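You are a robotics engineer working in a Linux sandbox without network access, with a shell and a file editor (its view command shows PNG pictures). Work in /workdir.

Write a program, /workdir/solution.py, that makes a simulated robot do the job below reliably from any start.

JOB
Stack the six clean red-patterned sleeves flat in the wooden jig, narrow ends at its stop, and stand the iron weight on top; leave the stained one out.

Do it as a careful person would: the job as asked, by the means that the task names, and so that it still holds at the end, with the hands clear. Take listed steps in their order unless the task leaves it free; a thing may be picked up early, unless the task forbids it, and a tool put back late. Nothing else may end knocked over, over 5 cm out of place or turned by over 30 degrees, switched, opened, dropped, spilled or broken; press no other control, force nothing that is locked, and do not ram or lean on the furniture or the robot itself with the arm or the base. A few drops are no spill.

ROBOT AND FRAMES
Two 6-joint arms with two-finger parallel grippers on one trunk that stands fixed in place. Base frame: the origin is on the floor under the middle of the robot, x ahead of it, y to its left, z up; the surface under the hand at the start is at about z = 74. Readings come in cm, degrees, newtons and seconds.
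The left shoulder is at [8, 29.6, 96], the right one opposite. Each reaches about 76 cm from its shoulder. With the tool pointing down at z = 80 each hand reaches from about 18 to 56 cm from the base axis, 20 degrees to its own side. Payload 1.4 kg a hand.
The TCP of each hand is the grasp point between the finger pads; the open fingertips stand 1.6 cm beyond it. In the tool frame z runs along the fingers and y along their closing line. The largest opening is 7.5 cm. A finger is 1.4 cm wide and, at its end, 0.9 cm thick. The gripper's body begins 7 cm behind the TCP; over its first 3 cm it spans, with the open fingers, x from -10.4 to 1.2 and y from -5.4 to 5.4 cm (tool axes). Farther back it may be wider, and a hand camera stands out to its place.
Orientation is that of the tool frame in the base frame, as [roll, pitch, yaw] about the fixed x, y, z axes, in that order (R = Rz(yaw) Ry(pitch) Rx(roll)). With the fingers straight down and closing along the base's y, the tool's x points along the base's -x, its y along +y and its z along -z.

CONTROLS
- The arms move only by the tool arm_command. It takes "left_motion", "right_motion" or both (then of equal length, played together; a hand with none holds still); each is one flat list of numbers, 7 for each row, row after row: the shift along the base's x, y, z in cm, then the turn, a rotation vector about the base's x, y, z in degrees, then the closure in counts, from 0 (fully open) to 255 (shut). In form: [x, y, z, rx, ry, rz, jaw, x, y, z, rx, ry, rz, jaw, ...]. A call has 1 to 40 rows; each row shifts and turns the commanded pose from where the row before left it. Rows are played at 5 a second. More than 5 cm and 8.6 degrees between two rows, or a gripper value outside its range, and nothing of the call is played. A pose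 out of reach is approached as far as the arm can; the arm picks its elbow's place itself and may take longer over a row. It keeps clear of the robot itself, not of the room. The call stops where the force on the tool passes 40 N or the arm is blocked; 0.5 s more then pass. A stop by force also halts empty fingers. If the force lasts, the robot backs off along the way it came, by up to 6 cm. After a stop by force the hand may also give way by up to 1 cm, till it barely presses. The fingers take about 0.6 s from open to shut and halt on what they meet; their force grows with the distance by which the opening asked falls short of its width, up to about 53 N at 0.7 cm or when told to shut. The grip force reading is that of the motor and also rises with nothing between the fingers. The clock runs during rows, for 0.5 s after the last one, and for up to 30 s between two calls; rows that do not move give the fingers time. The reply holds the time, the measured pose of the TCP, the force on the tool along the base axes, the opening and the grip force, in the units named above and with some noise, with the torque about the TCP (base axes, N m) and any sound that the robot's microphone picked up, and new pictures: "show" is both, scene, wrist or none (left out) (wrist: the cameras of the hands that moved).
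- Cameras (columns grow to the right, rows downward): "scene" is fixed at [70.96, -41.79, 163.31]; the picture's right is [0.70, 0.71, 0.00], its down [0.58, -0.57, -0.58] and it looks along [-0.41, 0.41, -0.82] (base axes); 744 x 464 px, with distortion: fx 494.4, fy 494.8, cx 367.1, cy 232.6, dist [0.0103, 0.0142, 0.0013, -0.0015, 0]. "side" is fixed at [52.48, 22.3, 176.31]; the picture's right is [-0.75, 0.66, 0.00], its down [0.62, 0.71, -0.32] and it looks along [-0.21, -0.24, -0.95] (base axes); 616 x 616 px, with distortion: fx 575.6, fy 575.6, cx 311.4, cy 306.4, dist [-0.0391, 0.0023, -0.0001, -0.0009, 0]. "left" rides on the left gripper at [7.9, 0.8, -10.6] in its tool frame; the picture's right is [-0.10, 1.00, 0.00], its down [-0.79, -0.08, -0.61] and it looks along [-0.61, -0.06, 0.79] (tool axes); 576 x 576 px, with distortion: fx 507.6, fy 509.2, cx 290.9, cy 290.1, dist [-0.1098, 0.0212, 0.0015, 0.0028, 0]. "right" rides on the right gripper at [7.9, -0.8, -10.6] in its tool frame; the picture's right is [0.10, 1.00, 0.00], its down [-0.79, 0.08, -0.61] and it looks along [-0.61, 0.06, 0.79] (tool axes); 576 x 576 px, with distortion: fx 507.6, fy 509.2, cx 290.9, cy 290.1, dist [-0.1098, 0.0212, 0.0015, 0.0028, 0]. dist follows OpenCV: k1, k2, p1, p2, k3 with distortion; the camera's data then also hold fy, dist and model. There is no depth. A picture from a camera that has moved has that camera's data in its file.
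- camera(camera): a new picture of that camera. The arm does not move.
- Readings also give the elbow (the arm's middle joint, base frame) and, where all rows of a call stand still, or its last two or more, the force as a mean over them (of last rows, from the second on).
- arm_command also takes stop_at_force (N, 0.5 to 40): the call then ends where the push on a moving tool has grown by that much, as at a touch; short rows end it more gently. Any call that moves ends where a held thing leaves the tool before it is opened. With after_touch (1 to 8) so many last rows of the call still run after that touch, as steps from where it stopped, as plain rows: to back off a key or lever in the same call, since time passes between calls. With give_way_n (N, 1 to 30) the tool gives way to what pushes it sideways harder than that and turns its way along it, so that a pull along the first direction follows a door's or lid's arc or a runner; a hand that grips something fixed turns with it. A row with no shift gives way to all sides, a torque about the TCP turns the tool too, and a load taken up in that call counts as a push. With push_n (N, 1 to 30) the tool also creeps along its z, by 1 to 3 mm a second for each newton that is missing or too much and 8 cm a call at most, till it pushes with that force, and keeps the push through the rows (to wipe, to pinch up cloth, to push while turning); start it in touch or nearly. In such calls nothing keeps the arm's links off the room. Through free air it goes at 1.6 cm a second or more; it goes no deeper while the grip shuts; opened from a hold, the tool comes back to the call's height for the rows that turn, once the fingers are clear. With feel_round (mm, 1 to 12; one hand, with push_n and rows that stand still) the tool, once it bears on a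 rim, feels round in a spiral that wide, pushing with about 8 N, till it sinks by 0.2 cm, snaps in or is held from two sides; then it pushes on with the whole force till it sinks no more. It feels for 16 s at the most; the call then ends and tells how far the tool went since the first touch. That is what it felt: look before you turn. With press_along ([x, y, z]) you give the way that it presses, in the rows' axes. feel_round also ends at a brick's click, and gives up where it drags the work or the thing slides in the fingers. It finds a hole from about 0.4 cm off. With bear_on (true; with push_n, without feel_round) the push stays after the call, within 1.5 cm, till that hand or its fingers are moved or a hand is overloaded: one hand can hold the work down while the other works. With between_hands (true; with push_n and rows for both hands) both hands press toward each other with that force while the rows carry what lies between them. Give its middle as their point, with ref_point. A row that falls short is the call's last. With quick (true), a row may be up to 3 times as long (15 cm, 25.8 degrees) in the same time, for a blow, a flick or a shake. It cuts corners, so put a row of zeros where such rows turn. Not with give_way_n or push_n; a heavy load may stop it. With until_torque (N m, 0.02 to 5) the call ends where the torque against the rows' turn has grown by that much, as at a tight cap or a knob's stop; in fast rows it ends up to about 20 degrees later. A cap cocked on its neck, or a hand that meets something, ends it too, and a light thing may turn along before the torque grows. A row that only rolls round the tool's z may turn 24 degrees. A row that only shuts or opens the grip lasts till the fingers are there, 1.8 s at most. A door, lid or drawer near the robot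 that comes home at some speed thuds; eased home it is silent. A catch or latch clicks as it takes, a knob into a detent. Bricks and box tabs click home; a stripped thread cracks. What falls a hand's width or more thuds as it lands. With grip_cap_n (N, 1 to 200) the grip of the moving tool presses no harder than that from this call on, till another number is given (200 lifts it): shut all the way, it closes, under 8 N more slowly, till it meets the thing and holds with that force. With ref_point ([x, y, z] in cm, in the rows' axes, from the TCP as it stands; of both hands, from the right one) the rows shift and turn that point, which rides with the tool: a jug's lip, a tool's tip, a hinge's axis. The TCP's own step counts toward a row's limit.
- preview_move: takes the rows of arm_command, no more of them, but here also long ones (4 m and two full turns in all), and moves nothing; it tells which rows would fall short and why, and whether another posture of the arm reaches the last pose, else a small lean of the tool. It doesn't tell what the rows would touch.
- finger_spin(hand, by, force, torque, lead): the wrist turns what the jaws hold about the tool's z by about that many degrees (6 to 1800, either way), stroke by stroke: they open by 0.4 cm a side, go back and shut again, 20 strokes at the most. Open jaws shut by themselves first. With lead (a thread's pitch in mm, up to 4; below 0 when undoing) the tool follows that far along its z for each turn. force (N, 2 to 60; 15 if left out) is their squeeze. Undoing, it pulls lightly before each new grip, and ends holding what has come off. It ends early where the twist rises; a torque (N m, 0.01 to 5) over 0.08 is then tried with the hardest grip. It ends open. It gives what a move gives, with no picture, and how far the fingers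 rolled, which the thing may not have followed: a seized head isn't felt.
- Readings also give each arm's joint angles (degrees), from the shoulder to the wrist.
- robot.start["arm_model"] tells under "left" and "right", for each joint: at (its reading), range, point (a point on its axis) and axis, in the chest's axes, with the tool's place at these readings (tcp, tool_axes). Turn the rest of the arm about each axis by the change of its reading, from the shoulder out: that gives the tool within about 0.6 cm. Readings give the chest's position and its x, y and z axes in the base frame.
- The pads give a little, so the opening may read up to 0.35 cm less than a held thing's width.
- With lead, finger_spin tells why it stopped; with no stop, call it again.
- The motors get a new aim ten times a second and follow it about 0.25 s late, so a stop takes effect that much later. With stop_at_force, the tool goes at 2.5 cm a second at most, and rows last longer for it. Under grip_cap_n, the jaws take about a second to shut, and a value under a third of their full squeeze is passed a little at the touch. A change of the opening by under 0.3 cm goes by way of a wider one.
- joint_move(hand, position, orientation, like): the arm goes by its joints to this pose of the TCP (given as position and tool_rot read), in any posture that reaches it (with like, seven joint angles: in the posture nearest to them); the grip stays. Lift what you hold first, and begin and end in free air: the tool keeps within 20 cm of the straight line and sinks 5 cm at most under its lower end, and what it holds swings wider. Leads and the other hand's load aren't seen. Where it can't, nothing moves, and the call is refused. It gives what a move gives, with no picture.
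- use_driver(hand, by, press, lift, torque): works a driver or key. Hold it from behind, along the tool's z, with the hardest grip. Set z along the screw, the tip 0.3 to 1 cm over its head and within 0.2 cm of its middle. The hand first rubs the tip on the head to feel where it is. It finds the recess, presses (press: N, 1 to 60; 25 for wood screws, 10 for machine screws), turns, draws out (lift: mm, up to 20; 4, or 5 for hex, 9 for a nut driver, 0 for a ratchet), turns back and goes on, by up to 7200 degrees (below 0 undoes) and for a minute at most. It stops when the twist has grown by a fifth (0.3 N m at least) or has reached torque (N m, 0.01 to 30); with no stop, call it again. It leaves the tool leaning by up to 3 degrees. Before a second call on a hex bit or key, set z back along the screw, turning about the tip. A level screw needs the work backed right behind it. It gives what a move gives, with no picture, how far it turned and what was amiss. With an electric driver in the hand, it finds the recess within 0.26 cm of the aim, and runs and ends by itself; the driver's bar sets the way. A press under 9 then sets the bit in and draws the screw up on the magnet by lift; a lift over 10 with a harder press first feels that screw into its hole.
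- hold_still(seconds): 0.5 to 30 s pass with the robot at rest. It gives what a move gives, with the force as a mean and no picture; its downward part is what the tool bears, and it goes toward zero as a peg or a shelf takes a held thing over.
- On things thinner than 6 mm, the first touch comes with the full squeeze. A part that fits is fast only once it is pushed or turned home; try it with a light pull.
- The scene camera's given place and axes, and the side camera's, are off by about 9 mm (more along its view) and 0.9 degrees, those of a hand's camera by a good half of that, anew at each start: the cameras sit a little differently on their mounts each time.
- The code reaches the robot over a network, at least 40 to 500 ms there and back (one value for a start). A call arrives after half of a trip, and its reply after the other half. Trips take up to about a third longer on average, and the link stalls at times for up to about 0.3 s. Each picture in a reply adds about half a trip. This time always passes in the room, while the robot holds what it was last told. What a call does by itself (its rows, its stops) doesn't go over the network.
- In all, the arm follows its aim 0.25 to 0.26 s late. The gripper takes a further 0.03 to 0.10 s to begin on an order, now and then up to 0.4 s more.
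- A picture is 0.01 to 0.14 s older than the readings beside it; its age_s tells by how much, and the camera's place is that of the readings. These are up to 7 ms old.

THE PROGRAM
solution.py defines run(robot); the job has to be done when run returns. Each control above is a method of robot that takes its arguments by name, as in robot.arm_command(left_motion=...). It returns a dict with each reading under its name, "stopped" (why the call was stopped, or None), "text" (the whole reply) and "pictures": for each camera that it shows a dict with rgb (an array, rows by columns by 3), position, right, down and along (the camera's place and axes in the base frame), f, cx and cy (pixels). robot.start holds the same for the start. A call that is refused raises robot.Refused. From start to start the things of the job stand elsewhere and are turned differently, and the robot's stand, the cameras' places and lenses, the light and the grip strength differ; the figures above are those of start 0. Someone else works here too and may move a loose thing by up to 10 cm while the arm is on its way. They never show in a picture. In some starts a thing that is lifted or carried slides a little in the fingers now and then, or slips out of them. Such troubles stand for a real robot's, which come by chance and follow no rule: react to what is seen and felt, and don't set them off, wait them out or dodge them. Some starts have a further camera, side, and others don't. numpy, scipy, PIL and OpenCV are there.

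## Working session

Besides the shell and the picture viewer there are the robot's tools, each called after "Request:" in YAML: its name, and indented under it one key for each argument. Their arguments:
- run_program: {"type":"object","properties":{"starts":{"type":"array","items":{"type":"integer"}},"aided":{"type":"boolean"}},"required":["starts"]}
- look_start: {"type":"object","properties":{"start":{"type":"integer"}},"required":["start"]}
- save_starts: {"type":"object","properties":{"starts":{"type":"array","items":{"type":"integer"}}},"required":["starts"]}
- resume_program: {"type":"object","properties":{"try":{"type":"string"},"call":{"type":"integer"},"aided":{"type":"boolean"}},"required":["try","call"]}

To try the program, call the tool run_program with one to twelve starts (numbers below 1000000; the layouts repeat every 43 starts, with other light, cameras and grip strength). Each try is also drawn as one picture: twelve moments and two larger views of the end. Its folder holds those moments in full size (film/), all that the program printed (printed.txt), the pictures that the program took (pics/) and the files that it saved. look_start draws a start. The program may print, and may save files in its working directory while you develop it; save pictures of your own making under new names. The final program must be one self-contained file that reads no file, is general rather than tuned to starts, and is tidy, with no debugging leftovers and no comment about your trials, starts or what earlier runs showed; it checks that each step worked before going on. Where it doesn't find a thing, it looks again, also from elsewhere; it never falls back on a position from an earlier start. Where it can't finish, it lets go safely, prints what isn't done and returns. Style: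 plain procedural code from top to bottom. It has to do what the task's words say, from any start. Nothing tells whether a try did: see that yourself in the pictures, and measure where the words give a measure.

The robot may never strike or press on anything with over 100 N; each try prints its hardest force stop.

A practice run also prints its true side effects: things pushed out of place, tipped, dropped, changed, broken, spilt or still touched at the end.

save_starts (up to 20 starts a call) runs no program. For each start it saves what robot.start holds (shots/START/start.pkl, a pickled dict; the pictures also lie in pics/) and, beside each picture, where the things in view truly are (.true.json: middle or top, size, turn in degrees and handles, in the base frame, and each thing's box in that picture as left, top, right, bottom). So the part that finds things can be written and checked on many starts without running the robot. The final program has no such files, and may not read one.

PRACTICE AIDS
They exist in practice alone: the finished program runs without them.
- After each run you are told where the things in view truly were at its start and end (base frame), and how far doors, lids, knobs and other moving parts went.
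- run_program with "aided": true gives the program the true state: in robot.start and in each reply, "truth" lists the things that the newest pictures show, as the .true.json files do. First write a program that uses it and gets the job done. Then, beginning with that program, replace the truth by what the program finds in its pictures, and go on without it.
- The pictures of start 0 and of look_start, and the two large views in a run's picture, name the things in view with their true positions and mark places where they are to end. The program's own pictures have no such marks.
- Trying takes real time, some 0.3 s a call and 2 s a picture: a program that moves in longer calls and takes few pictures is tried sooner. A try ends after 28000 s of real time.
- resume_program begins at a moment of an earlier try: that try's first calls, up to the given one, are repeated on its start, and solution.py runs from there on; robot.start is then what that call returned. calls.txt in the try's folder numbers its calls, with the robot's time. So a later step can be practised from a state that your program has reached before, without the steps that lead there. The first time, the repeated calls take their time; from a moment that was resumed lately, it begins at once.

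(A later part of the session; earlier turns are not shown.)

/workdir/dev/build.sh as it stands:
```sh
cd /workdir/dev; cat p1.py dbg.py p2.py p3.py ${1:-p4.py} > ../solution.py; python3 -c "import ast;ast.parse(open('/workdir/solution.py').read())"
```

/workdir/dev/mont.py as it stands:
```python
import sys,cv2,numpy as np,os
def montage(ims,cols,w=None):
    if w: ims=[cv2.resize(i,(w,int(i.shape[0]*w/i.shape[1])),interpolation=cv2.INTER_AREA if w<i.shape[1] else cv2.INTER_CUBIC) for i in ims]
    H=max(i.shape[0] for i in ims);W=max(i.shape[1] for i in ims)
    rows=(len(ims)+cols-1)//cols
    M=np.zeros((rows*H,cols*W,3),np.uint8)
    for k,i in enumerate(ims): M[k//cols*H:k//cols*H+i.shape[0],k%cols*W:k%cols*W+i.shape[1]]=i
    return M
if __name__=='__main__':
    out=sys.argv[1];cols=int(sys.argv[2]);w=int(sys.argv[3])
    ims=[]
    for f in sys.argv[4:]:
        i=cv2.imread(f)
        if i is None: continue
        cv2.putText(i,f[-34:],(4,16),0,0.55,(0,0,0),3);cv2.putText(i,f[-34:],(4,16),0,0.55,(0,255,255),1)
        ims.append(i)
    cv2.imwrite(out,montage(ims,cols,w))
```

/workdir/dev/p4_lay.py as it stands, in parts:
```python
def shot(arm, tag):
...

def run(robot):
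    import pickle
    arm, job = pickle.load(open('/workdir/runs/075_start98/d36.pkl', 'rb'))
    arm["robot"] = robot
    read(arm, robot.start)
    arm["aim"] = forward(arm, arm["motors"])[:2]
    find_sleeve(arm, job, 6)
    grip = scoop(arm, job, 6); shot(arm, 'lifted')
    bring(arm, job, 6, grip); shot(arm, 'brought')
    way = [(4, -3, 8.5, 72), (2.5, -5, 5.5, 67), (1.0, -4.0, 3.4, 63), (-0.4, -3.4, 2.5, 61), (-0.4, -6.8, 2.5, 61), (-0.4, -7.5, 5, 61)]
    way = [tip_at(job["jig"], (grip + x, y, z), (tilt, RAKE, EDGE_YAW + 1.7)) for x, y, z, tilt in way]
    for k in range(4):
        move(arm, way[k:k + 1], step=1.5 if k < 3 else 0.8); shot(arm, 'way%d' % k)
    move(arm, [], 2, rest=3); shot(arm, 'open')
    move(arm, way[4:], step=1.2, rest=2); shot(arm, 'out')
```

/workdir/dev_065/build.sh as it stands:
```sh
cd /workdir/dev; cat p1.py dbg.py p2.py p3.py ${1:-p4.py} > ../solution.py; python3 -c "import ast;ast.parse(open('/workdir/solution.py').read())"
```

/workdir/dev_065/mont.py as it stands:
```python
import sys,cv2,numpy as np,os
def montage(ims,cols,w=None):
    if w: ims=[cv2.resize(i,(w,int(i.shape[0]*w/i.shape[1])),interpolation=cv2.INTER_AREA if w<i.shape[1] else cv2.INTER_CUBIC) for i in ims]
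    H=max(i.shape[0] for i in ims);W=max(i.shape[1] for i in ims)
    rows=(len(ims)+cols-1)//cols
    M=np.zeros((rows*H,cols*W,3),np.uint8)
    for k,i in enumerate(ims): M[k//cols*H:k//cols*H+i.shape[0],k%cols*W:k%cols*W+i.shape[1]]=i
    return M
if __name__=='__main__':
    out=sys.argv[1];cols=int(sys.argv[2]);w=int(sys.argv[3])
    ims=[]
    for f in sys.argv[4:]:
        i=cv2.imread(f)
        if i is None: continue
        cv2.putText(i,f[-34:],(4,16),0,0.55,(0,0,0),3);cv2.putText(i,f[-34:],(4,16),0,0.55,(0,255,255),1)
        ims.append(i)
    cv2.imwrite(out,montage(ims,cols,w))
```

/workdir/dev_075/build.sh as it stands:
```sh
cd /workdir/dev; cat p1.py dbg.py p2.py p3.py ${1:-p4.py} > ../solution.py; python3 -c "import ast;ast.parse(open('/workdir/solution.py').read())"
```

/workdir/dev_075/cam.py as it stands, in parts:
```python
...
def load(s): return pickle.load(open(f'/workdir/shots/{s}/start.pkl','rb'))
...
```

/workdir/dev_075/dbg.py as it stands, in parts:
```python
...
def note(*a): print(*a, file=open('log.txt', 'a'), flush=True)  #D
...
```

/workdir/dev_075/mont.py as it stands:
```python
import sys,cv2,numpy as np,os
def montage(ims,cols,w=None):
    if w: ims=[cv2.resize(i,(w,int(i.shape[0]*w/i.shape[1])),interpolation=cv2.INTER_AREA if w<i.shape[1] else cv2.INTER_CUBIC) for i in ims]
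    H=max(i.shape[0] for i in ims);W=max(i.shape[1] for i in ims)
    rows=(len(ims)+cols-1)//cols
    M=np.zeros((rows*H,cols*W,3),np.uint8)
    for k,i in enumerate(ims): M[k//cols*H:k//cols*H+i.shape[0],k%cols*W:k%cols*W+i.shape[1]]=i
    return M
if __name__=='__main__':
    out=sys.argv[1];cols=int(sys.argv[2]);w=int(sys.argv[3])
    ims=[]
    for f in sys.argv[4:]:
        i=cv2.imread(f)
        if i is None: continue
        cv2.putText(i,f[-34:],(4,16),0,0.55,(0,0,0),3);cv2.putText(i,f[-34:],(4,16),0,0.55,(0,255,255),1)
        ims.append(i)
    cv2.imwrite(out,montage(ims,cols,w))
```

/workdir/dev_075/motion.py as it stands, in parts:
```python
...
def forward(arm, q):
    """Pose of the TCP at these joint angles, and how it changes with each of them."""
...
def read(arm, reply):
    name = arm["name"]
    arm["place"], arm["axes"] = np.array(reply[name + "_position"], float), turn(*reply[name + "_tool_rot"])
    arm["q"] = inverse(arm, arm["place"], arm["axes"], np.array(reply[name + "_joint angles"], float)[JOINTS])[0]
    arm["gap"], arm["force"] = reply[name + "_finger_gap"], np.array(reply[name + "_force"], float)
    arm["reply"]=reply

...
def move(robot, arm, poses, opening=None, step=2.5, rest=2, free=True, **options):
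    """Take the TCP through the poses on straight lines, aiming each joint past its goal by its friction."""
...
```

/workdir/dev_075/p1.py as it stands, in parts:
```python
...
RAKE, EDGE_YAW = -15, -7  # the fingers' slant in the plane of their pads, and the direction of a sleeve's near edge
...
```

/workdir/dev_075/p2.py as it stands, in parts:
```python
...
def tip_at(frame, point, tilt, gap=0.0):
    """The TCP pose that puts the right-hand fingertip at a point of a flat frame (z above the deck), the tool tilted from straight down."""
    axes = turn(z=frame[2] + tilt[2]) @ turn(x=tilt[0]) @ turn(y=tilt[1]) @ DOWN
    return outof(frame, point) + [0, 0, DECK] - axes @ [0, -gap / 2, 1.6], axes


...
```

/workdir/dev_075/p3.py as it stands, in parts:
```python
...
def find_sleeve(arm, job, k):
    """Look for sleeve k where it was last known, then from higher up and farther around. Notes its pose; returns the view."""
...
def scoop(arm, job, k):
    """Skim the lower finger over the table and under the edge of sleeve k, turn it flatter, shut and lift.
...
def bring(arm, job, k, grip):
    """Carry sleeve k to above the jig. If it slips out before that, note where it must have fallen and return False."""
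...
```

View /workdir/dev/a.png

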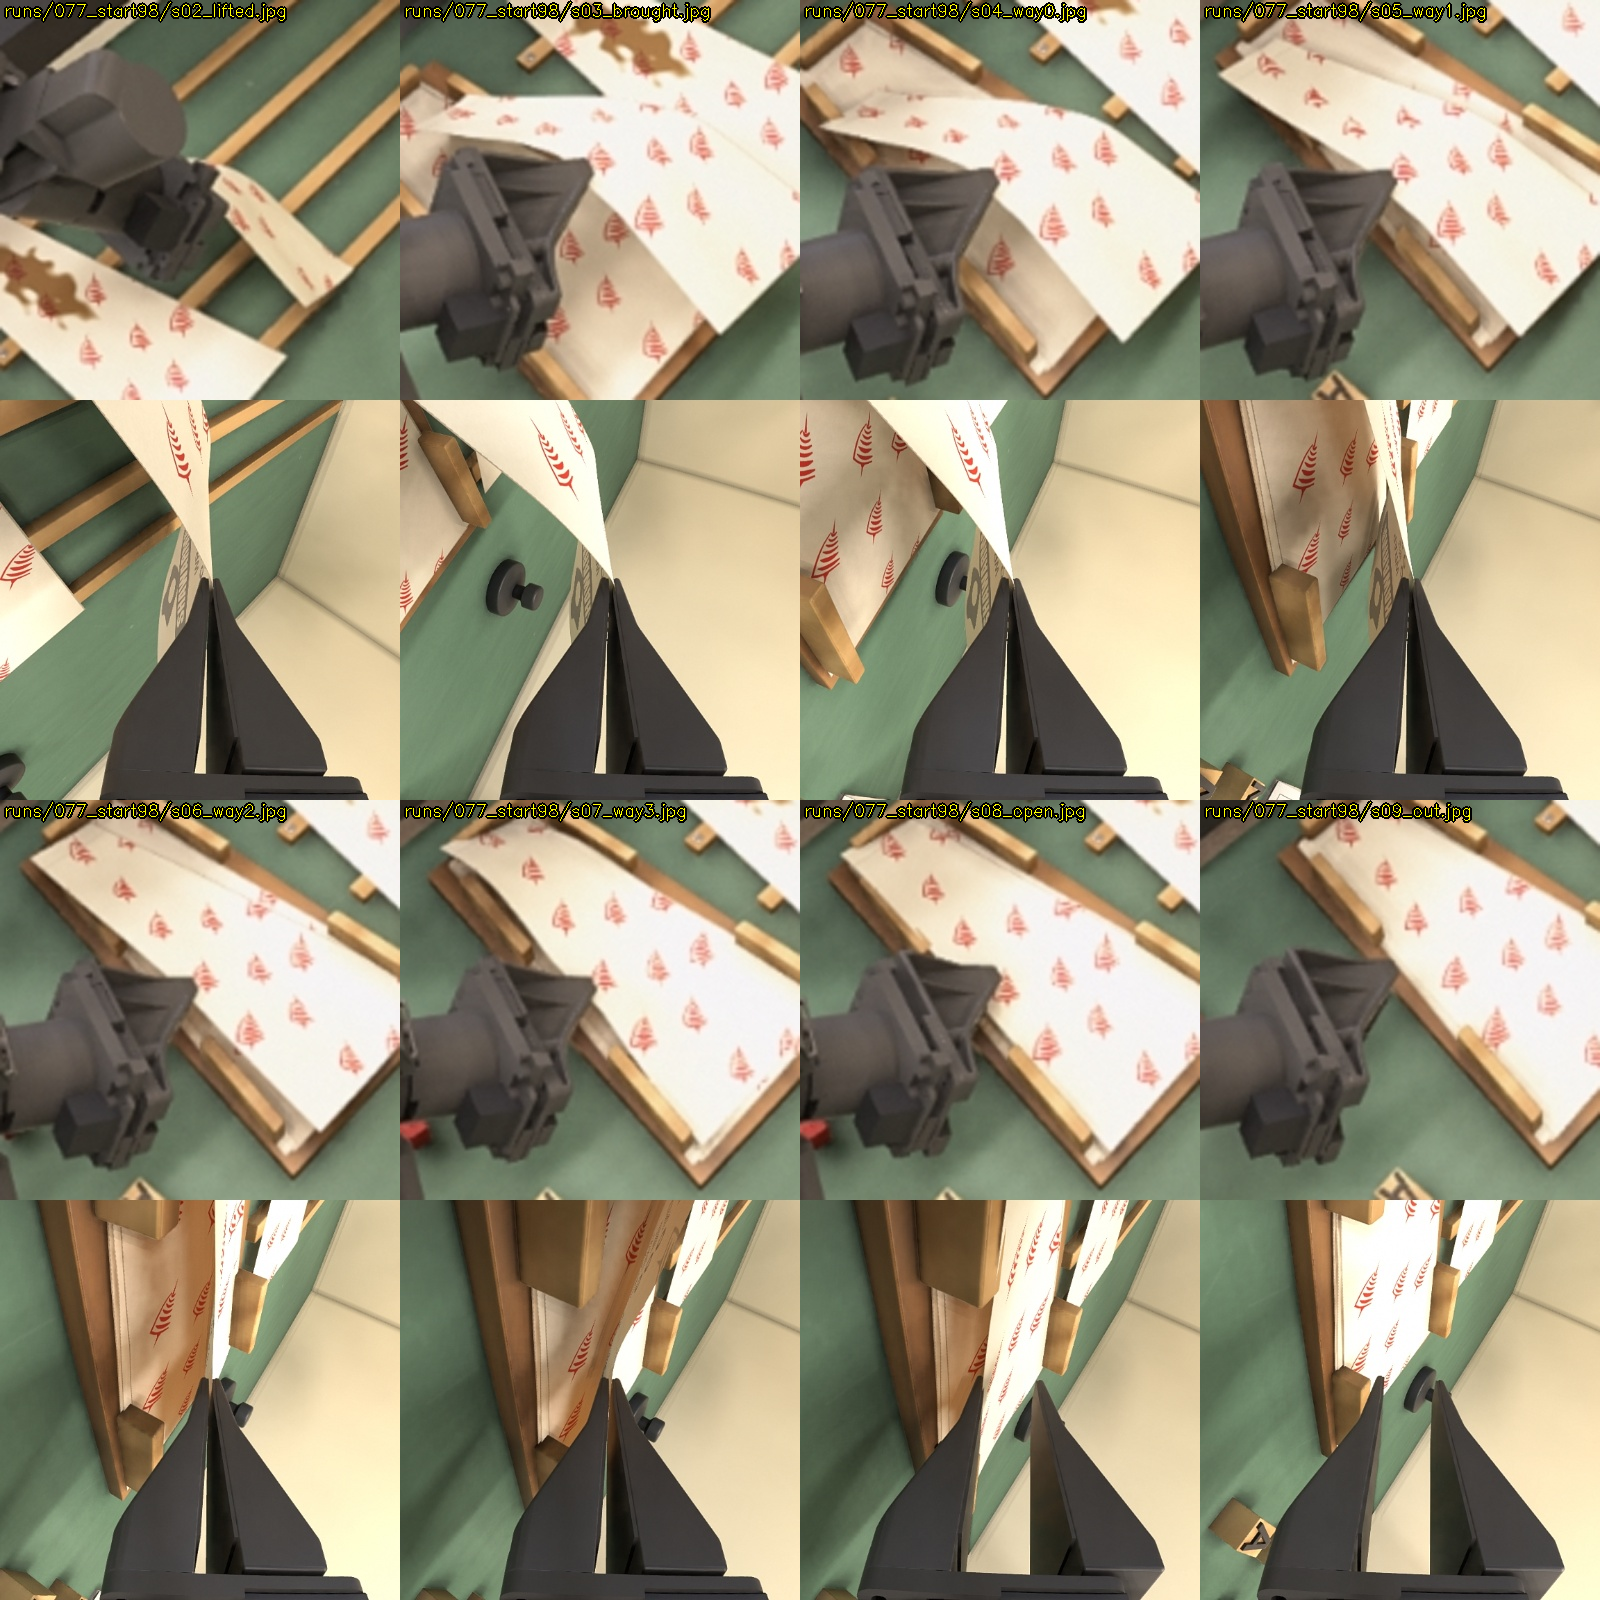

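```bash
cd /workdir && python3 - <<'E'
s=open('dev/p4_lay.py').read()
s=s[:s.index('def run')]+'''def run(robot):
    import pickle
    V = dict(dx=0, dy=0, dz=0, yaw=0, dump='/workdir/runs/075_start98/d36.pkl', k=6); V.update(eval(open('/workdir/dev/variant.txt').read())); note('VARIANT', open('/workdir/dev/variant.txt').read().strip())
    arm, job = pickle.load(open(V['dump'], 'rb'))
    arm["robot"] = robot
    read(arm, robot.start)
    arm["aim"] = forward(arm, arm["motors"])[:2]
    find_sleeve(arm, job, V['k'])
    grip = scoop(arm, job, V['k'])
    bring(arm, job, V['k'], grip)
    way = V.get('way', [(4, -3, 8.5, 72), (2.5, -5, 5.5, 67), (1.0, -4.0, 3.4, 63), (-0.4, -3.4, 2.5, 61), (-0.4, -6.8, 2.5, 61), (-0.4, -7.5, 5, 61)])
    way = [tip_at(job["jig"], (grip + x + V['dx'], y + V['dy'], z + V['dz']), (tilt, RAKE, EDGE_YAW + 1.7 + V['yaw'])) for x, y, z, tilt in way]
    move(arm, way[:3], step=1.5)
    move(arm, way[3:4], step=0.8); shot(arm, 'way3')
    move(arm, [], 2, rest=3)
    move(arm, way[4:], step=1.2, rest=2); shot(arm, 'out')
'''
open('dev/p4_lay.py','w').write(s)
E
sh dev/build.sh p4_lay.py; echo "dict(dx=-0.8)" > dev/variant.txt
```

```text
(no output)
```

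Request:
resume_program:
  try: "075_start98"
  call: 184
  aided: true

```text
start 98: the program ran to its end; ended at 401 s after 23 calls; force stops 0; side effects: none; picture: runs/078_start98/film.png
truly, at the start (base frame, cm): red-patterned sleeve middle [33.4, 34.2, 75.0]; red-patterned sleeve middle [33.7, 26.9, 75.0]; red-patterned sleeve middle [34.0, 20.1, 75.0]; red-patterned sleeve middle [33.4, 12.9, 75.0]; red-patterned sleeve middle [34.0, -1.1, 75.0]; red-patterned sleeve middle [33.4, -8.2, 75.0]; round iron weight middle [59.0, -15.3, 76.3], turned -180.0 degrees; red locking key middle [23.5, -42.0, 75.0], turned -83.0 degrees; red locking key middle [31.5, -42.0, 75.0], turned -98.0 degrees; stained red-patterned sleeve middle [33.7, 6.1, 75.0]; steel printing frame middle [26.0, -59.5, 74.9], turned -90.0 degrees; spit picture block middle [42.8, -46.5, 75.2], turned -2.0 degrees; letter a block middle [42.8, -40.0, 75.2], turned -87.0 degrees; letter r block middle [42.8, -53.0, 75.2], turned -96.0 degrees; letter o block middle [50.5, -45.6, 75.2], turned -85.0 degrees; letter m block middle [50.5, -40.0, 75.2], turned -94.0 degrees
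truly, at the end (base frame, cm): red-patterned sleeve middle [33.5, -24.5, 75.5]; red-patterned sleeve middle [33.8, -24.5, 75.5]; red-patterned sleeve middle [33.6, -24.8, 75.4]; red-patterned sleeve middle [33.5, -24.9, 75.4]; red-patterned sleeve middle [33.5, -24.4, 75.2]; round iron weight middle [59.0, -15.3, 76.3], turned -180.0 degrees; letter a block middle [42.8, -40.0, 75.2], turned -87.0 degrees; spit picture block middle [42.8, -46.5, 75.2], turned -2.0 degrees; letter m block middle [50.5, -40.0, 75.2], turned -94.0 degrees; letter o block middle [50.5, -45.6, 75.2], turned -85.0 degrees; letter r block middle [42.8, -53.0, 75.2], turned -96.0 degrees; stained red-patterned sleeve middle [32.8, -8.0, 75.0]; letter a block middle [50.5, -51.1, 75.2], turned 88.0 degrees; steel printing frame middle [26.0, -59.5, 74.9], turned -90.0 degrees; letter s block middle [50.5, -56.7, 75.2], turned -93.0 degrees
```

```bash
cd /workdir && echo "dict(dy=0.8)" > dev/variant.txt
```

```text
(no output)
```

Request:
resume_program:
  try: "075_start98"
  call: 184
  aided: true

```text
start 98: the program ran to its end; ended at 401 s after 23 calls; force stops 0; side effects: none; picture: runs/079_start98/film.png
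truly, at the start (base frame, cm): red-patterned sleeve middle [33.4, 34.2, 75.0]; red-patterned sleeve middle [33.7, 26.9, 75.0]; red-patterned sleeve middle [34.0, 20.1, 75.0]; red-patterned sleeve middle [33.4, 12.9, 75.0]; red-patterned sleeve middle [34.0, -1.1, 75.0]; red-patterned sleeve middle [33.4, -8.2, 75.0]; round iron weight middle [59.0, -15.3, 76.3], turned -180.0 degrees; red locking key middle [23.5, -42.0, 75.0], turned -83.0 degrees; red locking key middle [31.5, -42.0, 75.0], turned -98.0 degrees; stained red-patterned sleeve middle [33.7, 6.1, 75.0]; steel printing frame middle [26.0, -59.5, 74.9], turned -90.0 degrees; spit picture block middle [42.8, -46.5, 75.2], turned -2.0 degrees; letter a block middle [42.8, -40.0, 75.2], turned -87.0 degrees; letter r block middle [42.8, -53.0, 75.2], turned -96.0 degrees; letter o block middle [50.5, -45.6, 75.2], turned -85.0 degrees; letter m block middle [50.5, -40.0, 75.2], turned -94.0 degrees
truly, at the end (base frame, cm): red-patterned sleeve middle [34.4, -24.1, 75.5]; red-patterned sleeve middle [33.5, -24.5, 75.5]; red-patterned sleeve middle [33.5, -24.8, 75.4]; red-patterned sleeve middle [33.5, -24.9, 75.4]; red-patterned sleeve middle [33.5, -24.4, 75.2]; round iron weight middle [59.0, -15.3, 76.3], turned -180.0 degrees; letter a block middle [42.8, -40.0, 75.2], turned -87.0 degrees; red locking key middle [23.5, -42.0, 75.0], turned -83.0 degrees; spit picture block middle [42.8, -46.5, 75.2], turned -2.0 degrees; letter m block middle [50.5, -40.0, 75.2], turned -94.0 degrees; letter o block middle [50.5, -45.6, 75.2], turned -85.0 degrees; letter r block middle [42.8, -53.0, 75.2], turned -96.0 degrees; stained red-patterned sleeve middle [32.8, -8.0, 75.0]; letter a block middle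 [50.5, -51.1, 75.2], turned 88.0 degrees; steel printing frame middle [26.0, -59.5, 74.9], turned -90.0 degrees; letter s block middle [50.5, -56.7, 75.2], turned -93.0 degrees
```

```bash
cd /workdir && echo "dict(dz=-0.8)" > dev/variant.txt
```

```text
(no output)
```

Request:
resume_program:
  try: "075_start98"
  call: 184
  aided: true

```text
start 98: the program ran to its end; ended at 401 s after 23 calls; force stops 0; side effects: none; picture: runs/080_start98/film.png
truly, at the start (base frame, cm): red-patterned sleeve middle [33.4, 34.2, 75.0]; red-patterned sleeve middle [33.7, 26.9, 75.0]; red-patterned sleeve middle [34.0, 20.1, 75.0]; red-patterned sleeve middle [33.4, 12.9, 75.0]; red-patterned sleeve middle [34.0, -1.1, 75.0]; red-patterned sleeve middle [33.4, -8.2, 75.0]; round iron weight middle [59.0, -15.3, 76.3], turned -180.0 degrees; red locking key middle [23.5, -42.0, 75.0], turned -83.0 degrees; red locking key middle [31.5, -42.0, 75.0], turned -98.0 degrees; stained red-patterned sleeve middle [33.7, 6.1, 75.0]; steel printing frame middle [26.0, -59.5, 74.9], turned -90.0 degrees; spit picture block middle [42.8, -46.5, 75.2], turned -2.0 degrees; letter a block middle [42.8, -40.0, 75.2], turned -87.0 degrees; letter r block middle [42.8, -53.0, 75.2], turned -96.0 degrees; letter o block middle [50.5, -45.6, 75.2], turned -85.0 degrees; letter m block middle [50.5, -40.0, 75.2], turned -94.0 degrees
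truly, at the end (base frame, cm): red-patterned sleeve middle [33.5, -24.1, 75.5]; red-patterned sleeve middle [33.5, -24.6, 75.5]; red-patterned sleeve middle [33.5, -24.8, 75.4]; red-patterned sleeve middle [33.5, -24.9, 75.4]; red-patterned sleeve middle [33.5, -24.4, 75.2]; round iron weight middle [59.0, -15.3, 76.3], turned -180.0 degrees; letter a block middle [42.8, -40.0, 75.2], turned -87.0 degrees; red locking key middle [23.5, -42.0, 75.0], turned -83.0 degrees; spit picture block middle [42.8, -46.5, 75.2], turned -2.0 degrees; letter m block middle [50.5, -40.0, 75.2], turned -94.0 degrees; letter o block middle [50.5, -45.6, 75.2], turned -85.0 degrees; letter r block middle [42.8, -53.0, 75.2], turned -96.0 degrees; letter a block middle [50.5, -51.1, 75.2], turned 88.0 degrees; stained red-patterned sleeve middle [32.8, -8.0, 75.0]; steel printing frame middle [26.0, -59.5, 74.9], turned -90.0 degrees; letter s block middle [50.5, -56.7, 75.2], turned -93.0 degrees
```

```bash
cd /workdir && echo "dict(yaw=4)" > dev/variant.txt
```

```text
(no output)
```

Request:
resume_program:
  try: "075_start98"
  call: 184
  aided: true

```text
start 98: the program ran to its end; ended at 401 s after 23 calls; force stops 0; side effects: none; picture: runs/081_start98/film.png
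truly, at the start (base frame, cm): red-patterned sleeve middle [33.4, 34.2, 75.0]; red-patterned sleeve middle [33.7, 26.9, 75.0]; red-patterned sleeve middle [34.0, 20.1, 75.0]; red-patterned sleeve middle [33.4, 12.9, 75.0]; red-patterned sleeve middle [34.0, -1.1, 75.0]; red-patterned sleeve middle [33.4, -8.2, 75.0]; round iron weight middle [59.0, -15.3, 76.3], turned -180.0 degrees; red locking key middle [23.5, -42.0, 75.0], turned -83.0 degrees; red locking key middle [31.5, -42.0, 75.0], turned -98.0 degrees; stained red-patterned sleeve middle [33.7, 6.1, 75.0]; steel printing frame middle [26.0, -59.5, 74.9], turned -90.0 degrees; spit picture block middle [42.8, -46.5, 75.2], turned -2.0 degrees; letter a block middle [42.8, -40.0, 75.2], turned -87.0 degrees; letter r block middle [42.8, -53.0, 75.2], turned -96.0 degrees; letter o block middle [50.5, -45.6, 75.2], turned -85.0 degrees; letter m block middle [50.5, -40.0, 75.2], turned -94.0 degrees
truly, at the end (base frame, cm): red-patterned sleeve middle [33.4, -24.5, 75.6]; red-patterned sleeve middle [33.6, -24.4, 75.5]; red-patterned sleeve middle [33.5, -24.8, 75.4]; red-patterned sleeve middle [33.5, -24.9, 75.4]; red-patterned sleeve middle [33.5, -24.4, 75.2]; round iron weight middle [59.0, -15.3, 76.3], turned -180.0 degrees; letter a block middle [42.8, -40.0, 75.2], turned -87.0 degrees; red locking key middle [23.5, -42.0, 75.0], turned -83.0 degrees; spit picture block middle [42.8, -46.5, 75.2], turned -2.0 degrees; letter m block middle [50.5, -40.0, 75.2], turned -94.0 degrees; letter o block middle [50.5, -45.6, 75.2], turned -85.0 degrees; letter r block middle [42.8, -53.0, 75.2], turned -96.0 degrees; letter a block middle [50.5, -51.1, 75.2], turned 88.0 degrees; stained red-patterned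 sleeve middle [32.8, -8.0, 75.0]; steel printing frame middle [26.0, -59.5, 74.9], turned -90.0 degrees; letter s block middle [50.5, -56.7, 75.2], turned -93.0 degrees
```

```bash
cd /workdir; for r in 078 079 080 081; do grep -hE "VARIANT|CORN|shut" runs/${r}_start98/log.txt | cut -c1-220; done; python3 dev/mont.py dev/a.png 8 240 runs/07[89]_start98/s*.jpg runs/08[01]_start98/s*.jpg
```

```text
VARIANT dict(dx=-0.8)
   shut 15.55 [15.99 -2.11  1.86] 0.12
   CORN way3 C [12.7  0.9  2.2] top 5.6 [-0.2 -2.3  4. ] [25.  -5.6  0.6] [25.6  6.4  0.4] [-0.1  2.1  0.4]
   CORN out C [13.7  0.2  0.5] top 0.6 [-0.1  2.8  0.5] [ 0.  -2.8  0.5] [26.8 -5.6  0.5] [26.7  6.4  0.5]
VARIANT dict(dy=0.8)
   shut 15.67 [15.9  -2.06  1.84] 0.13
   CORN way3 C [14.6  0.7  1.4] top 3.4 [0.9 2.9 0.4] [ 1.1 -2.5  1.8] [27.8 -4.9  2.3] [27.6  6.8  0.3]
   CORN out C [14.6  0.6  0.5] top 0.6 [0.9 3.1 0.5] [ 1.  -2.5  0.5] [27.8 -5.2  0.5] [27.6  6.8  0.5]
VARIANT dict(dz=-0.8)
   shut 15.51 [15.85 -2.12  1.83] 0.13
   CORN way3 C [13.5  0.7  1.1] top 2.8 [-0.1  3.4  0.5] [-0.1 -1.9  2.3] [26.4 -5.4  1. ] [26.6  6.6  0.4]
   CORN out C [13.7  0.6  0.5] top 0.6 [0.  3.5 0.5] [-0.1 -2.1  0.5] [26.7 -5.4  0.5] [26.8  6.6  0.5]
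VARIANT dict(yaw=4)
   shut 15.58 [15.88 -2.24  1.81] 0.12
   CORN way3 C [13.2  0.5  1.8] top 3.6 [-0.1  1.9  0.9] [ 0.5 -3.2  3. ] [26.2 -4.5  3.5] [26.   6.6  1.1]
   CORN out C [13.6  0.2  0.6] top 0.8 [-0.1  2.9  0.5] [ 0.  -2.7  0.6] [26.8 -5.7  0.5] [26.7  6.3  0.5]
```

View /workdir/dev/a.png

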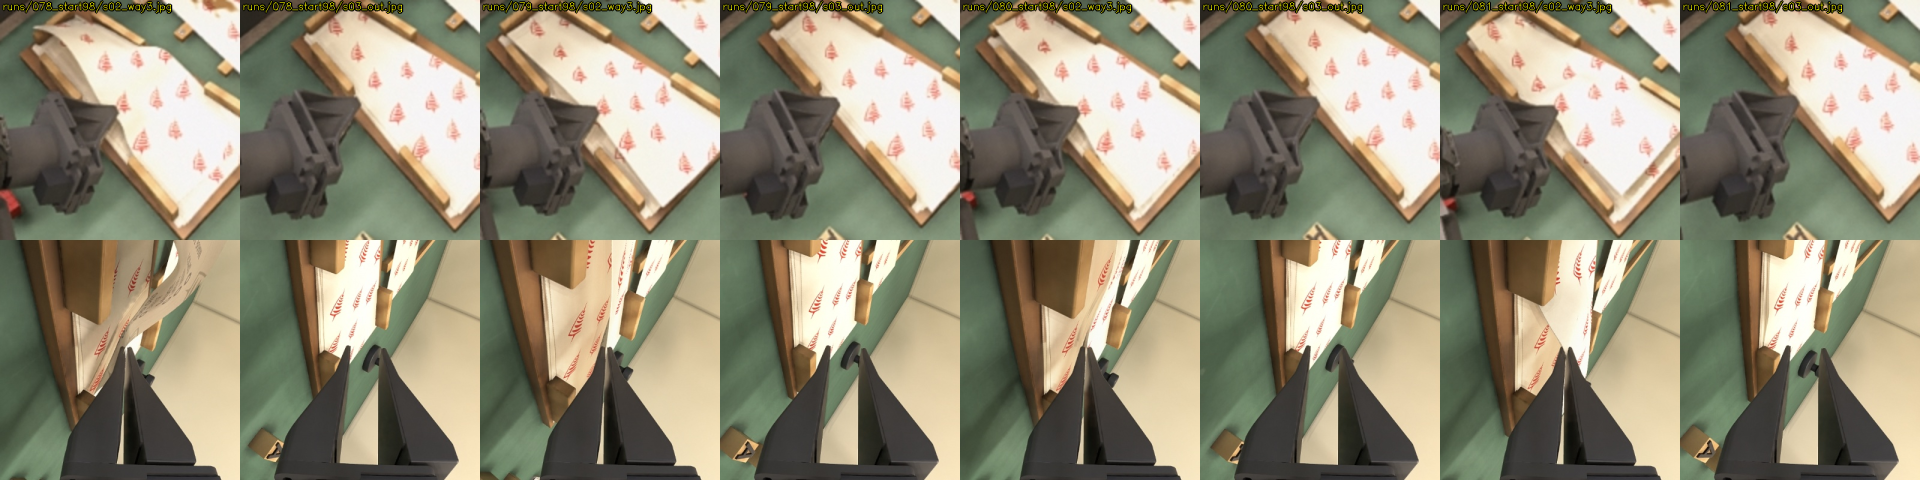

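```bash
cd /workdir && python3 - <<'E'
import glob,re,numpy as np
np.set_printoptions(precision=1,suppress=True,linewidth=200)
R=[]
for f in sorted(glob.glob('runs/0[456]*/log.txt')):
    k=None
    for l in open(f):
        if l.startswith('SLEEVE'): k=int(l.split()[1])
        m=re.match(r'\s*sleeve \d \[(.*?)\]',l)
        if m: yaw=float(m[1].split()[2])
        if 'HELD low' in l:
            v=[np.array(x.split(),float) for x in re.findall(r'\[(.*?)\]',l)]
            tip,c,C=v[0],np.array(v[1:5]),v[5]
            if C[2]<0.9 or abs(C[1])>4: continue
            o=np.argsort(c[:,0]); n=c[o[:2]]; w=c[o[2:]]; n=n[np.argsort(n[:,1])]; w=w[np.argsort(w[:,1])]
            ya=np.degrees(np.arctan2(w[:,1].mean()-n[:,1].mean(),w[:,0].mean()-n[:,0].mean()))
            R.append((int(f[5:8]),k,yaw,ya,n[1,1],w[1,1],w[1,2],n[0,1],w[0,1],n[1,0],C[2]))
R=np.array(R); print(len(R)); print('run k seenyaw heldyaw NFy WFy WFz NNy WNy NFx Cz')
for k in (0,1,3,4,5,6): m=(R[:,1]==k)&(R[:,0]>=54); print(k,m.sum(),R[m].mean(0)[2:],R[m].std(0)[2:])
print(R[R[:,0]>=54][:,2:4].T)
print(np.corrcoef(R[:,2],R[:,3])[0,1])
E
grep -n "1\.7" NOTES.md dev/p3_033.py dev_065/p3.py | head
```

```text
86
run k seenyaw heldyaw NFy WFy WFz NNy WNy NFx Cz
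0 8 [-1.   1.2  2.4  6.1  0.2 -3.  -5.7  0.2  1.2] [0.  1.4 0.4 0.4 0.1 0.3 0.3 0.6 0.2]
1 7 [-0.3  1.2  2.   5.8  0.3 -3.2 -5.9  0.2  1.4] [0.9 1.2 0.3 0.4 0.  0.3 0.3 0.4 0.1]
3 8 [ 0.2 -0.6  2.5  5.5  0.3 -2.7 -6.3  0.3  1.4] [1.3 1.3 0.5 0.4 0.  0.3 0.3 0.7 0.2]
4 8 [-0.6  0.4  2.3  5.7  0.3 -2.9 -6.   0.3  1.4] [1.5 2.2 0.6 0.6 0.1 0.4 0.6 0.6 0.3]
5 8 [-1.1  0.6  2.3  5.8  0.4 -3.  -5.9  0.3  1.5] [1.4 1.2 0.4 0.3 0.  0.3 0.3 0.7 0.2]
6 8 [-0.6  1.5  2.1  6.   0.4 -3.2 -5.7  0.2  1.5] [0.9 0.9 0.3 0.3 0.  0.2 0.3 0.3 0.2]
[[-0.9  0.1 -0.  -0.9 -2.1 -0.9 -1.7 -1.1 -1.1 -0.6 -1.5 -1.  -0.1  1.7 -3.5 -4.  -0.8 -1.   0.7  0.5  0.  -0.8 -0.4 -1.   0.5 -0.8  1.2 -1.5  1.1 -1.1  0.5  2.6 -0.2  1.2  0.  -1.1 -1.2 -1.3 -2.3
  -0.5 -0.7 -1.  -0.8 -0.4  0.7 -1.8 -0.3]
 [ 0.7 -1.4  2.1  2.6  0.6  3.   0.3 -0.9 -1.8  2.   1.9  1.8 -0.6 -2.  -1.4  0.5 -0.3  0.9  2.6 -1.8  4.7 -1.2  2.7  2.4  1.4 -0.5 -1.2  1.1  1.2  0.5  0.3 -1.2 -1.3 -0.6  1.6  1.9  1.4  2.2  0.1
   1.   2.3 -1.8  3.   0.8  1.8 -0.6  2.4]]
0.020108578760733024
dev_065/p3.py:205:        move(arm, [tip_at(job["jig"], here + share * (above - here), (52 + 20 * share, RAKE, EDGE_YAW + 1.7))], step=2.5, rest=0)
dev_065/p3.py:217:    way = [tip_at(job["jig"], (grip + x, y, z), (tilt, RAKE, EDGE_YAW + 1.7)) for x, y, z, tilt in way]
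```

```bash
cd /workdir && echo "dict(yaw=4, dx=-0.5, dy=0.6)" > dev/variant.txt
```

```text
(no output)
```

Request:
resume_program:
  try: "075_start98"
  call: 184
  aided: true

```text
start 98: the program ran to its end; ended at 401 s after 23 calls; force stops 0; side effects: none; picture: runs/082_start98/film.png
truly, at the start (base frame, cm): red-patterned sleeve middle [33.4, 34.2, 75.0]; red-patterned sleeve middle [33.7, 26.9, 75.0]; red-patterned sleeve middle [34.0, 20.1, 75.0]; red-patterned sleeve middle [33.4, 12.9, 75.0]; red-patterned sleeve middle [34.0, -1.1, 75.0]; red-patterned sleeve middle [33.4, -8.2, 75.0]; round iron weight middle [59.0, -15.3, 76.3], turned -180.0 degrees; red locking key middle [23.5, -42.0, 75.0], turned -83.0 degrees; red locking key middle [31.5, -42.0, 75.0], turned -98.0 degrees; stained red-patterned sleeve middle [33.7, 6.1, 75.0]; steel printing frame middle [26.0, -59.5, 74.9], turned -90.0 degrees; spit picture block middle [42.8, -46.5, 75.2], turned -2.0 degrees; letter a block middle [42.8, -40.0, 75.2], turned -87.0 degrees; letter r block middle [42.8, -53.0, 75.2], turned -96.0 degrees; letter o block middle [50.5, -45.6, 75.2], turned -85.0 degrees; letter m block middle [50.5, -40.0, 75.2], turned -94.0 degrees
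truly, at the end (base frame, cm): red-patterned sleeve middle [33.5, -24.4, 75.8]; red-patterned sleeve middle [33.7, -24.5, 75.5]; red-patterned sleeve middle [33.6, -24.8, 75.4]; red-patterned sleeve middle [33.5, -24.9, 75.4]; red-patterned sleeve middle [33.5, -24.4, 75.2]; round iron weight middle [59.0, -15.3, 76.3], turned -180.0 degrees; letter a block middle [42.8, -40.0, 75.2], turned -87.0 degrees; spit picture block middle [42.8, -46.5, 75.2], turned -2.0 degrees; letter m block middle [50.5, -40.0, 75.2], turned -94.0 degrees; letter o block middle [50.5, -45.6, 75.2], turned -85.0 degrees; letter r block middle [42.8, -53.0, 75.2], turned -96.0 degrees; stained red-patterned sleeve middle [32.8, -8.0, 75.0]; letter a block middle [50.5, -51.1, 75.2], turned 88.0 degrees; steel printing frame middle [26.0, -59.5, 74.9], turned -90.0 degrees; letter s block middle [50.5, -56.7, 75.2], turned -93.0 degrees
```

```bash
cd /workdir && echo "dict(yaw=-3, dx=-0.5, dy=1.2)" > dev/variant.txt
```

```text
(no output)
```

Request:
resume_program:
  try: "075_start98"
  call: 184
  aided: true

```text
start 98: the program ran to its end; ended at 401 s after 23 calls; force stops 0; side effects: none; picture: runs/083_start98/film.png
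truly, at the start (base frame, cm): red-patterned sleeve middle [33.4, 34.2, 75.0]; red-patterned sleeve middle [33.7, 26.9, 75.0]; red-patterned sleeve middle [34.0, 20.1, 75.0]; red-patterned sleeve middle [33.4, 12.9, 75.0]; red-patterned sleeve middle [34.0, -1.1, 75.0]; red-patterned sleeve middle [33.4, -8.2, 75.0]; round iron weight middle [59.0, -15.3, 76.3], turned -180.0 degrees; red locking key middle [23.5, -42.0, 75.0], turned -83.0 degrees; red locking key middle [31.5, -42.0, 75.0], turned -98.0 degrees; stained red-patterned sleeve middle [33.7, 6.1, 75.0]; steel printing frame middle [26.0, -59.5, 74.9], turned -90.0 degrees; spit picture block middle [42.8, -46.5, 75.2], turned -2.0 degrees; letter a block middle [42.8, -40.0, 75.2], turned -87.0 degrees; letter r block middle [42.8, -53.0, 75.2], turned -96.0 degrees; letter o block middle [50.5, -45.6, 75.2], turned -85.0 degrees; letter m block middle [50.5, -40.0, 75.2], turned -94.0 degrees
truly, at the end (base frame, cm): red-patterned sleeve middle [34.6, -23.9, 75.6]; red-patterned sleeve middle [33.5, -24.6, 75.5]; red-patterned sleeve middle [33.5, -24.9, 75.4]; red-patterned sleeve middle [33.5, -24.9, 75.4]; red-patterned sleeve middle [33.5, -24.4, 75.2]; round iron weight middle [59.0, -15.3, 76.3], turned -180.0 degrees; letter a block middle [42.8, -40.0, 75.2], turned -87.0 degrees; spit picture block middle [42.8, -46.5, 75.2], turned -2.0 degrees; letter m block middle [50.5, -40.0, 75.2], turned -94.0 degrees; letter o block middle [50.5, -45.6, 75.2], turned -85.0 degrees; letter r block middle [42.8, -53.0, 75.2], turned -96.0 degrees; stained red-patterned sleeve middle [32.8, -8.0, 75.0]; letter a block middle [50.5, -51.1, 75.2], turned 88.0 degrees; steel printing frame middle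 [26.0, -59.5, 74.9], turned -90.0 degrees; letter s block middle [50.5, -56.7, 75.2], turned -93.0 degrees
```

```bash
cd /workdir && echo "dict(yaw=-8, dx=-0.5)" > dev/variant.txt
```

```text
(no output)
```

Request:
resume_program:
  try: "075_start98"
  call: 184
  aided: true

```text
start 98: the program ran to its end; ended at 401 s after 23 calls; force stops 0; side effects: none; picture: runs/084_start98/film.png
truly, at the start (base frame, cm): red-patterned sleeve middle [33.4, 34.2, 75.0]; red-patterned sleeve middle [33.7, 26.9, 75.0]; red-patterned sleeve middle [34.0, 20.1, 75.0]; red-patterned sleeve middle [33.4, 12.9, 75.0]; red-patterned sleeve middle [34.0, -1.1, 75.0]; red-patterned sleeve middle [33.4, -8.2, 75.0]; round iron weight middle [59.0, -15.3, 76.3], turned -180.0 degrees; red locking key middle [23.5, -42.0, 75.0], turned -83.0 degrees; red locking key middle [31.5, -42.0, 75.0], turned -98.0 degrees; stained red-patterned sleeve middle [33.7, 6.1, 75.0]; steel printing frame middle [26.0, -59.5, 74.9], turned -90.0 degrees; spit picture block middle [42.8, -46.5, 75.2], turned -2.0 degrees; letter a block middle [42.8, -40.0, 75.2], turned -87.0 degrees; letter r block middle [42.8, -53.0, 75.2], turned -96.0 degrees; letter o block middle [50.5, -45.6, 75.2], turned -85.0 degrees; letter m block middle [50.5, -40.0, 75.2], turned -94.0 degrees
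truly, at the end (base frame, cm): red-patterned sleeve middle [33.5, -24.2, 75.5]; red-patterned sleeve middle [33.5, -24.5, 75.5]; red-patterned sleeve middle [33.5, -24.8, 75.4]; red-patterned sleeve middle [33.5, -24.9, 75.4]; red-patterned sleeve middle [33.5, -24.4, 75.2]; round iron weight middle [59.0, -15.3, 76.3], turned -180.0 degrees; letter a block middle [42.8, -40.0, 75.2], turned -87.0 degrees; spit picture block middle [42.8, -46.5, 75.2], turned -2.0 degrees; letter m block middle [50.5, -40.0, 75.2], turned -94.0 degrees; letter o block middle [50.5, -45.6, 75.2], turned -85.0 degrees; letter r block middle [42.8, -53.0, 75.2], turned -96.0 degrees; letter a block middle [50.5, -51.1, 75.2], turned 88.0 degrees; stained red-patterned sleeve middle [32.8, -8.0, 75.0]; steel printing frame middle [26.0, -59.5, 74.9], turned -90.0 degrees; letter s block middle [50.5, -56.7, 75.2], turned -93.0 degrees; printing forme leaflet middle [70.4, -59.5, 87.3], turned -90.0 degrees
```

```bash
cd /workdir; for r in 082 083 084; do grep -hE "VARIANT|CORN|shut" runs/${r}_start98/log.txt | cut -c1-220; done; python3 dev/mont.py dev/a.png 6 300 runs/08[234]_start98/s*.jpg
```

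```text
VARIANT dict(yaw=4, dx=-0.5, dy=0.6)
   shut 15.6 [15.87 -2.31  1.77] 0.13
   CORN way3 C [13.2  0.5  1.3] top 4.6 [ 0.5 -3.2  2.3] [25.2 -5.4  3. ] [26.2  6.   0.4] [-0.1  2.   0.6]
   CORN out C [13.7  0.3  0.8] top 2.2 [-0.1  2.4  0.5] [ 0.2 -3.2  0.5] [26.8 -5.2  2.2] [26.5  6.7  0.6]
VARIANT dict(yaw=-3, dx=-0.5, dy=1.2)
   shut 15.72 [15.85 -2.24  1.74] 0.13
   CORN way3 C [14.5  1.2  1.4] top 3.2 [ 1.5 -1.9  2. ] [26.1 -5.6  0.5] [27.7  6.3  0.2] [1.3 3.6 1.2]
   CORN out C [14.8  0.8  0.6] top 1.0 [1.1 3.7 0.5] [ 1.1 -1.9  0.5] [27.8 -5.3  0.5] [27.9  6.7  0.5]
VARIANT dict(yaw=-8, dx=-0.5)
   shut 15.69 [15.93 -2.23  1.74] 0.13
   CORN way3 C [13.4  0.8  1.7] top 4.6 [-0.2 -0.9  3.6] [25.8 -6.2  1.6] [26.9  5.6  0.5] [0.  3.6 0.2]
   CORN out C [13.7  0.5  0.5] top 0.6 [0.  3.5 0.5] [-0.1 -2.1  0.5] [26.7 -5.8  0.5] [26.9  6.2  0.5]
```

View /workdir/dev/a.png

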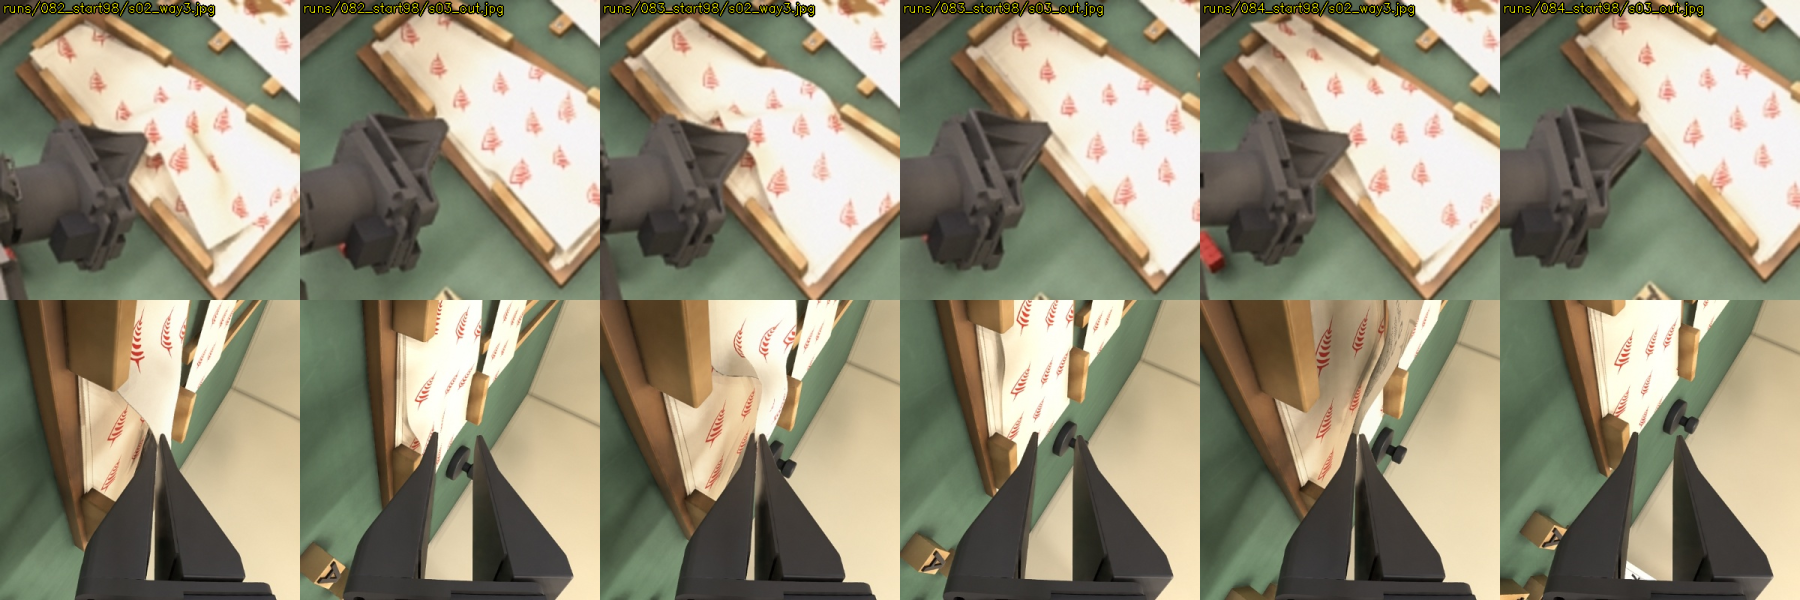

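```bash
cd /workdir
python3 - <<'E'
import glob,re,numpy as np
np.set_printoptions(precision=2,suppress=True,linewidth=200)
R=[]
for f in sorted(glob.glob('runs/0[456]*/log.txt')):
    k=None
    for l in open(f):
        if l.startswith('SLEEVE'): k=int(l.split()[1])
        m=re.match(r'\s*sleeve \d \[(.*?)\]',l)
        if m: sx,sy,yaw=map(float,m[1].split())
        m=re.match(r'\s*shut (\S+) \[(.*?)\] (\S+)',l)
        if m: g=[float(m[1]),*map(float,m[2].split()),float(m[3])]
        if 'HELD low' in l:
            v=[np.array(x.split(),float) for x in re.findall(r'\[(.*?)\]',l)]
            tip,c,C=v[0],np.array(v[1:5]),v[5]
            if C[2]<0.9 or abs(C[1])>4: continue
            o=np.argsort(c[:,0]); n=c[o[:2]]; w=c[o[2:]]; n=n[np.argsort(n[:,1])]; w=w[np.argsort(w[:,1])]
            ya=np.degrees(np.arctan2(w[:,1].mean()-n[:,1].mean(),w[:,0].mean()-n[:,0].mean()))
            R.append((int(f[5:8]),k,sx,yaw,*g,ya,C[1],w[1,1]))
R=np.array(R); names='run k sx seenyaw grip shutx shuty shutz gap heldyaw Cy WFy'.split()
for sel,m in (('all',R[:,0]>0),('late',R[:,1]>=5),('early',R[:,1]<5)):
    print(sel,m.sum(),R[m].mean(0)[2:],R[m].std(0)[2:])
    for t in (9,10): print('  ',names[t],{n:round(np.corrcoef(R[m,i],R[m,t])[0,1],2) for i,n in enumerate(names[:9])})
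m=R[:,1]>=5; print(R[m][np.argsort(R[m,4])][:,[4,5,9,10]].T)
E
```

```text
all 86 [-0.24 -0.62 15.39 15.32 -2.25  1.47  0.15  0.91 -0.1   5.88] [0.61 1.4  0.27 0.35 0.2  0.42 0.02 1.48 0.21 0.43]
   heldyaw {'run': np.float64(-0.12), 'k': np.float64(0.13), 'sx': np.float64(-0.25), 'seenyaw': np.float64(0.02), 'grip': np.float64(0.27), 'shutx': np.float64(0.2), 'shuty': np.float64(-0.01), 'shutz': np.float64(-0.1), 'gap': np.float64(-0.09)}
   Cy {'run': np.float64(0.04), 'k': np.float64(-0.11), 'sx': np.float64(-0.25), 'seenyaw': np.float64(-0.01), 'grip': np.float64(0.24), 'shutx': np.float64(0.1), 'shuty': np.float64(-0.34), 'shutz': np.float64(-0.21), 'gap': np.float64(-0.12)}
late 28 [-0.58 -0.94 15.49 15.42 -2.24  1.47  0.15  1.27 -0.1   5.99] [0.75 1.44 0.29 0.43 0.22 0.49 0.02 1.21 0.19 0.35]
   heldyaw {'run': np.float64(-0.18), 'k': np.float64(0.52), 'sx': np.float64(-0.15), 'seenyaw': np.float64(-0.01), 'grip': np.float64(0.12), 'shutx': np.float64(0.15), 'shuty': np.float64(0.06), 'shutz': np.float64(-0.01), 'gap': np.float64(-0.18)}
   Cy {'run': np.float64(-0.14), 'k': np.float64(0.06), 'sx': np.float64(-0.15), 'seenyaw': np.float64(0.28), 'grip': np.float64(0.04), 'shutx': np.float64(-0.1), 'shuty': np.float64(-0.23), 'shutz': np.float64(-0.19), 'gap': np.float64(-0.25)}
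early 58 [-0.08 -0.46 15.34 15.27 -2.26  1.47  0.15  0.74 -0.1   5.83] [0.45 1.35 0.24 0.29 0.19 0.38 0.02 1.56 0.22 0.46]
   heldyaw {'run': np.float64(-0.11), 'k': np.float64(-0.07), 'sx': np.float64(-0.27), 'seenyaw': np.float64(0.07), 'grip': np.float64(0.3), 'shutx': np.float64(0.2), 'shuty': np.float64(-0.05), 'shutz': np.float64(-0.14), 'gap': np.float64(-0.07)}
   Cy {'run': np.float64(0.12), 'k': np.float64(-0.22), 'sx': np.float64(-0.37), 'seenyaw': np.float64(-0.15), 'grip': np.float64(0.36), 'shutx': np.float64(0.23), 'shuty': np.float64(-0.4), 'shutz': np.float64(-0.22), 'gap': np.float64(-0.08)}
[[14.66 14.9  15.11 15.22 15.34 15.43 15.43 15.43 15.44 15.45 15.45 15.46 15.46 15.46 15.48 15.48 15.49 15.53 15.53 15.55 15.56 15.56 15.61 15.71 15.73 16.   16.05 16.09]
 [14.27 14.58 15.02 15.13 15.56 15.35 15.31 15.23 15.27 15.83 15.44 15.61 14.83 15.42 15.43 15.65 15.34 15.7  15.58 15.59 15.77 15.27 15.91 15.39 15.17 15.72 15.84 16.54]
 [ 3.01  0.64  3.01  1.87  0.75 -0.11  0.97  0.54  2.25  1.82  2.16  1.07 -1.18  1.61 -0.32  1.07  0.86  1.98 -0.64  0.97 -0.65  0.    1.5   1.18  2.58  2.36  2.68  3.67]
 [ 0.   -0.1   0.    0.   -0.2   0.1   0.1  -0.4  -0.4  -0.3   0.2   0.1   0.   -0.4  -0.3  -0.2  -0.5   0.1  -0.1  -0.2  -0.1   0.1  -0.2   0.    0.1  -0.2   0.2  -0.1 ]]
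```

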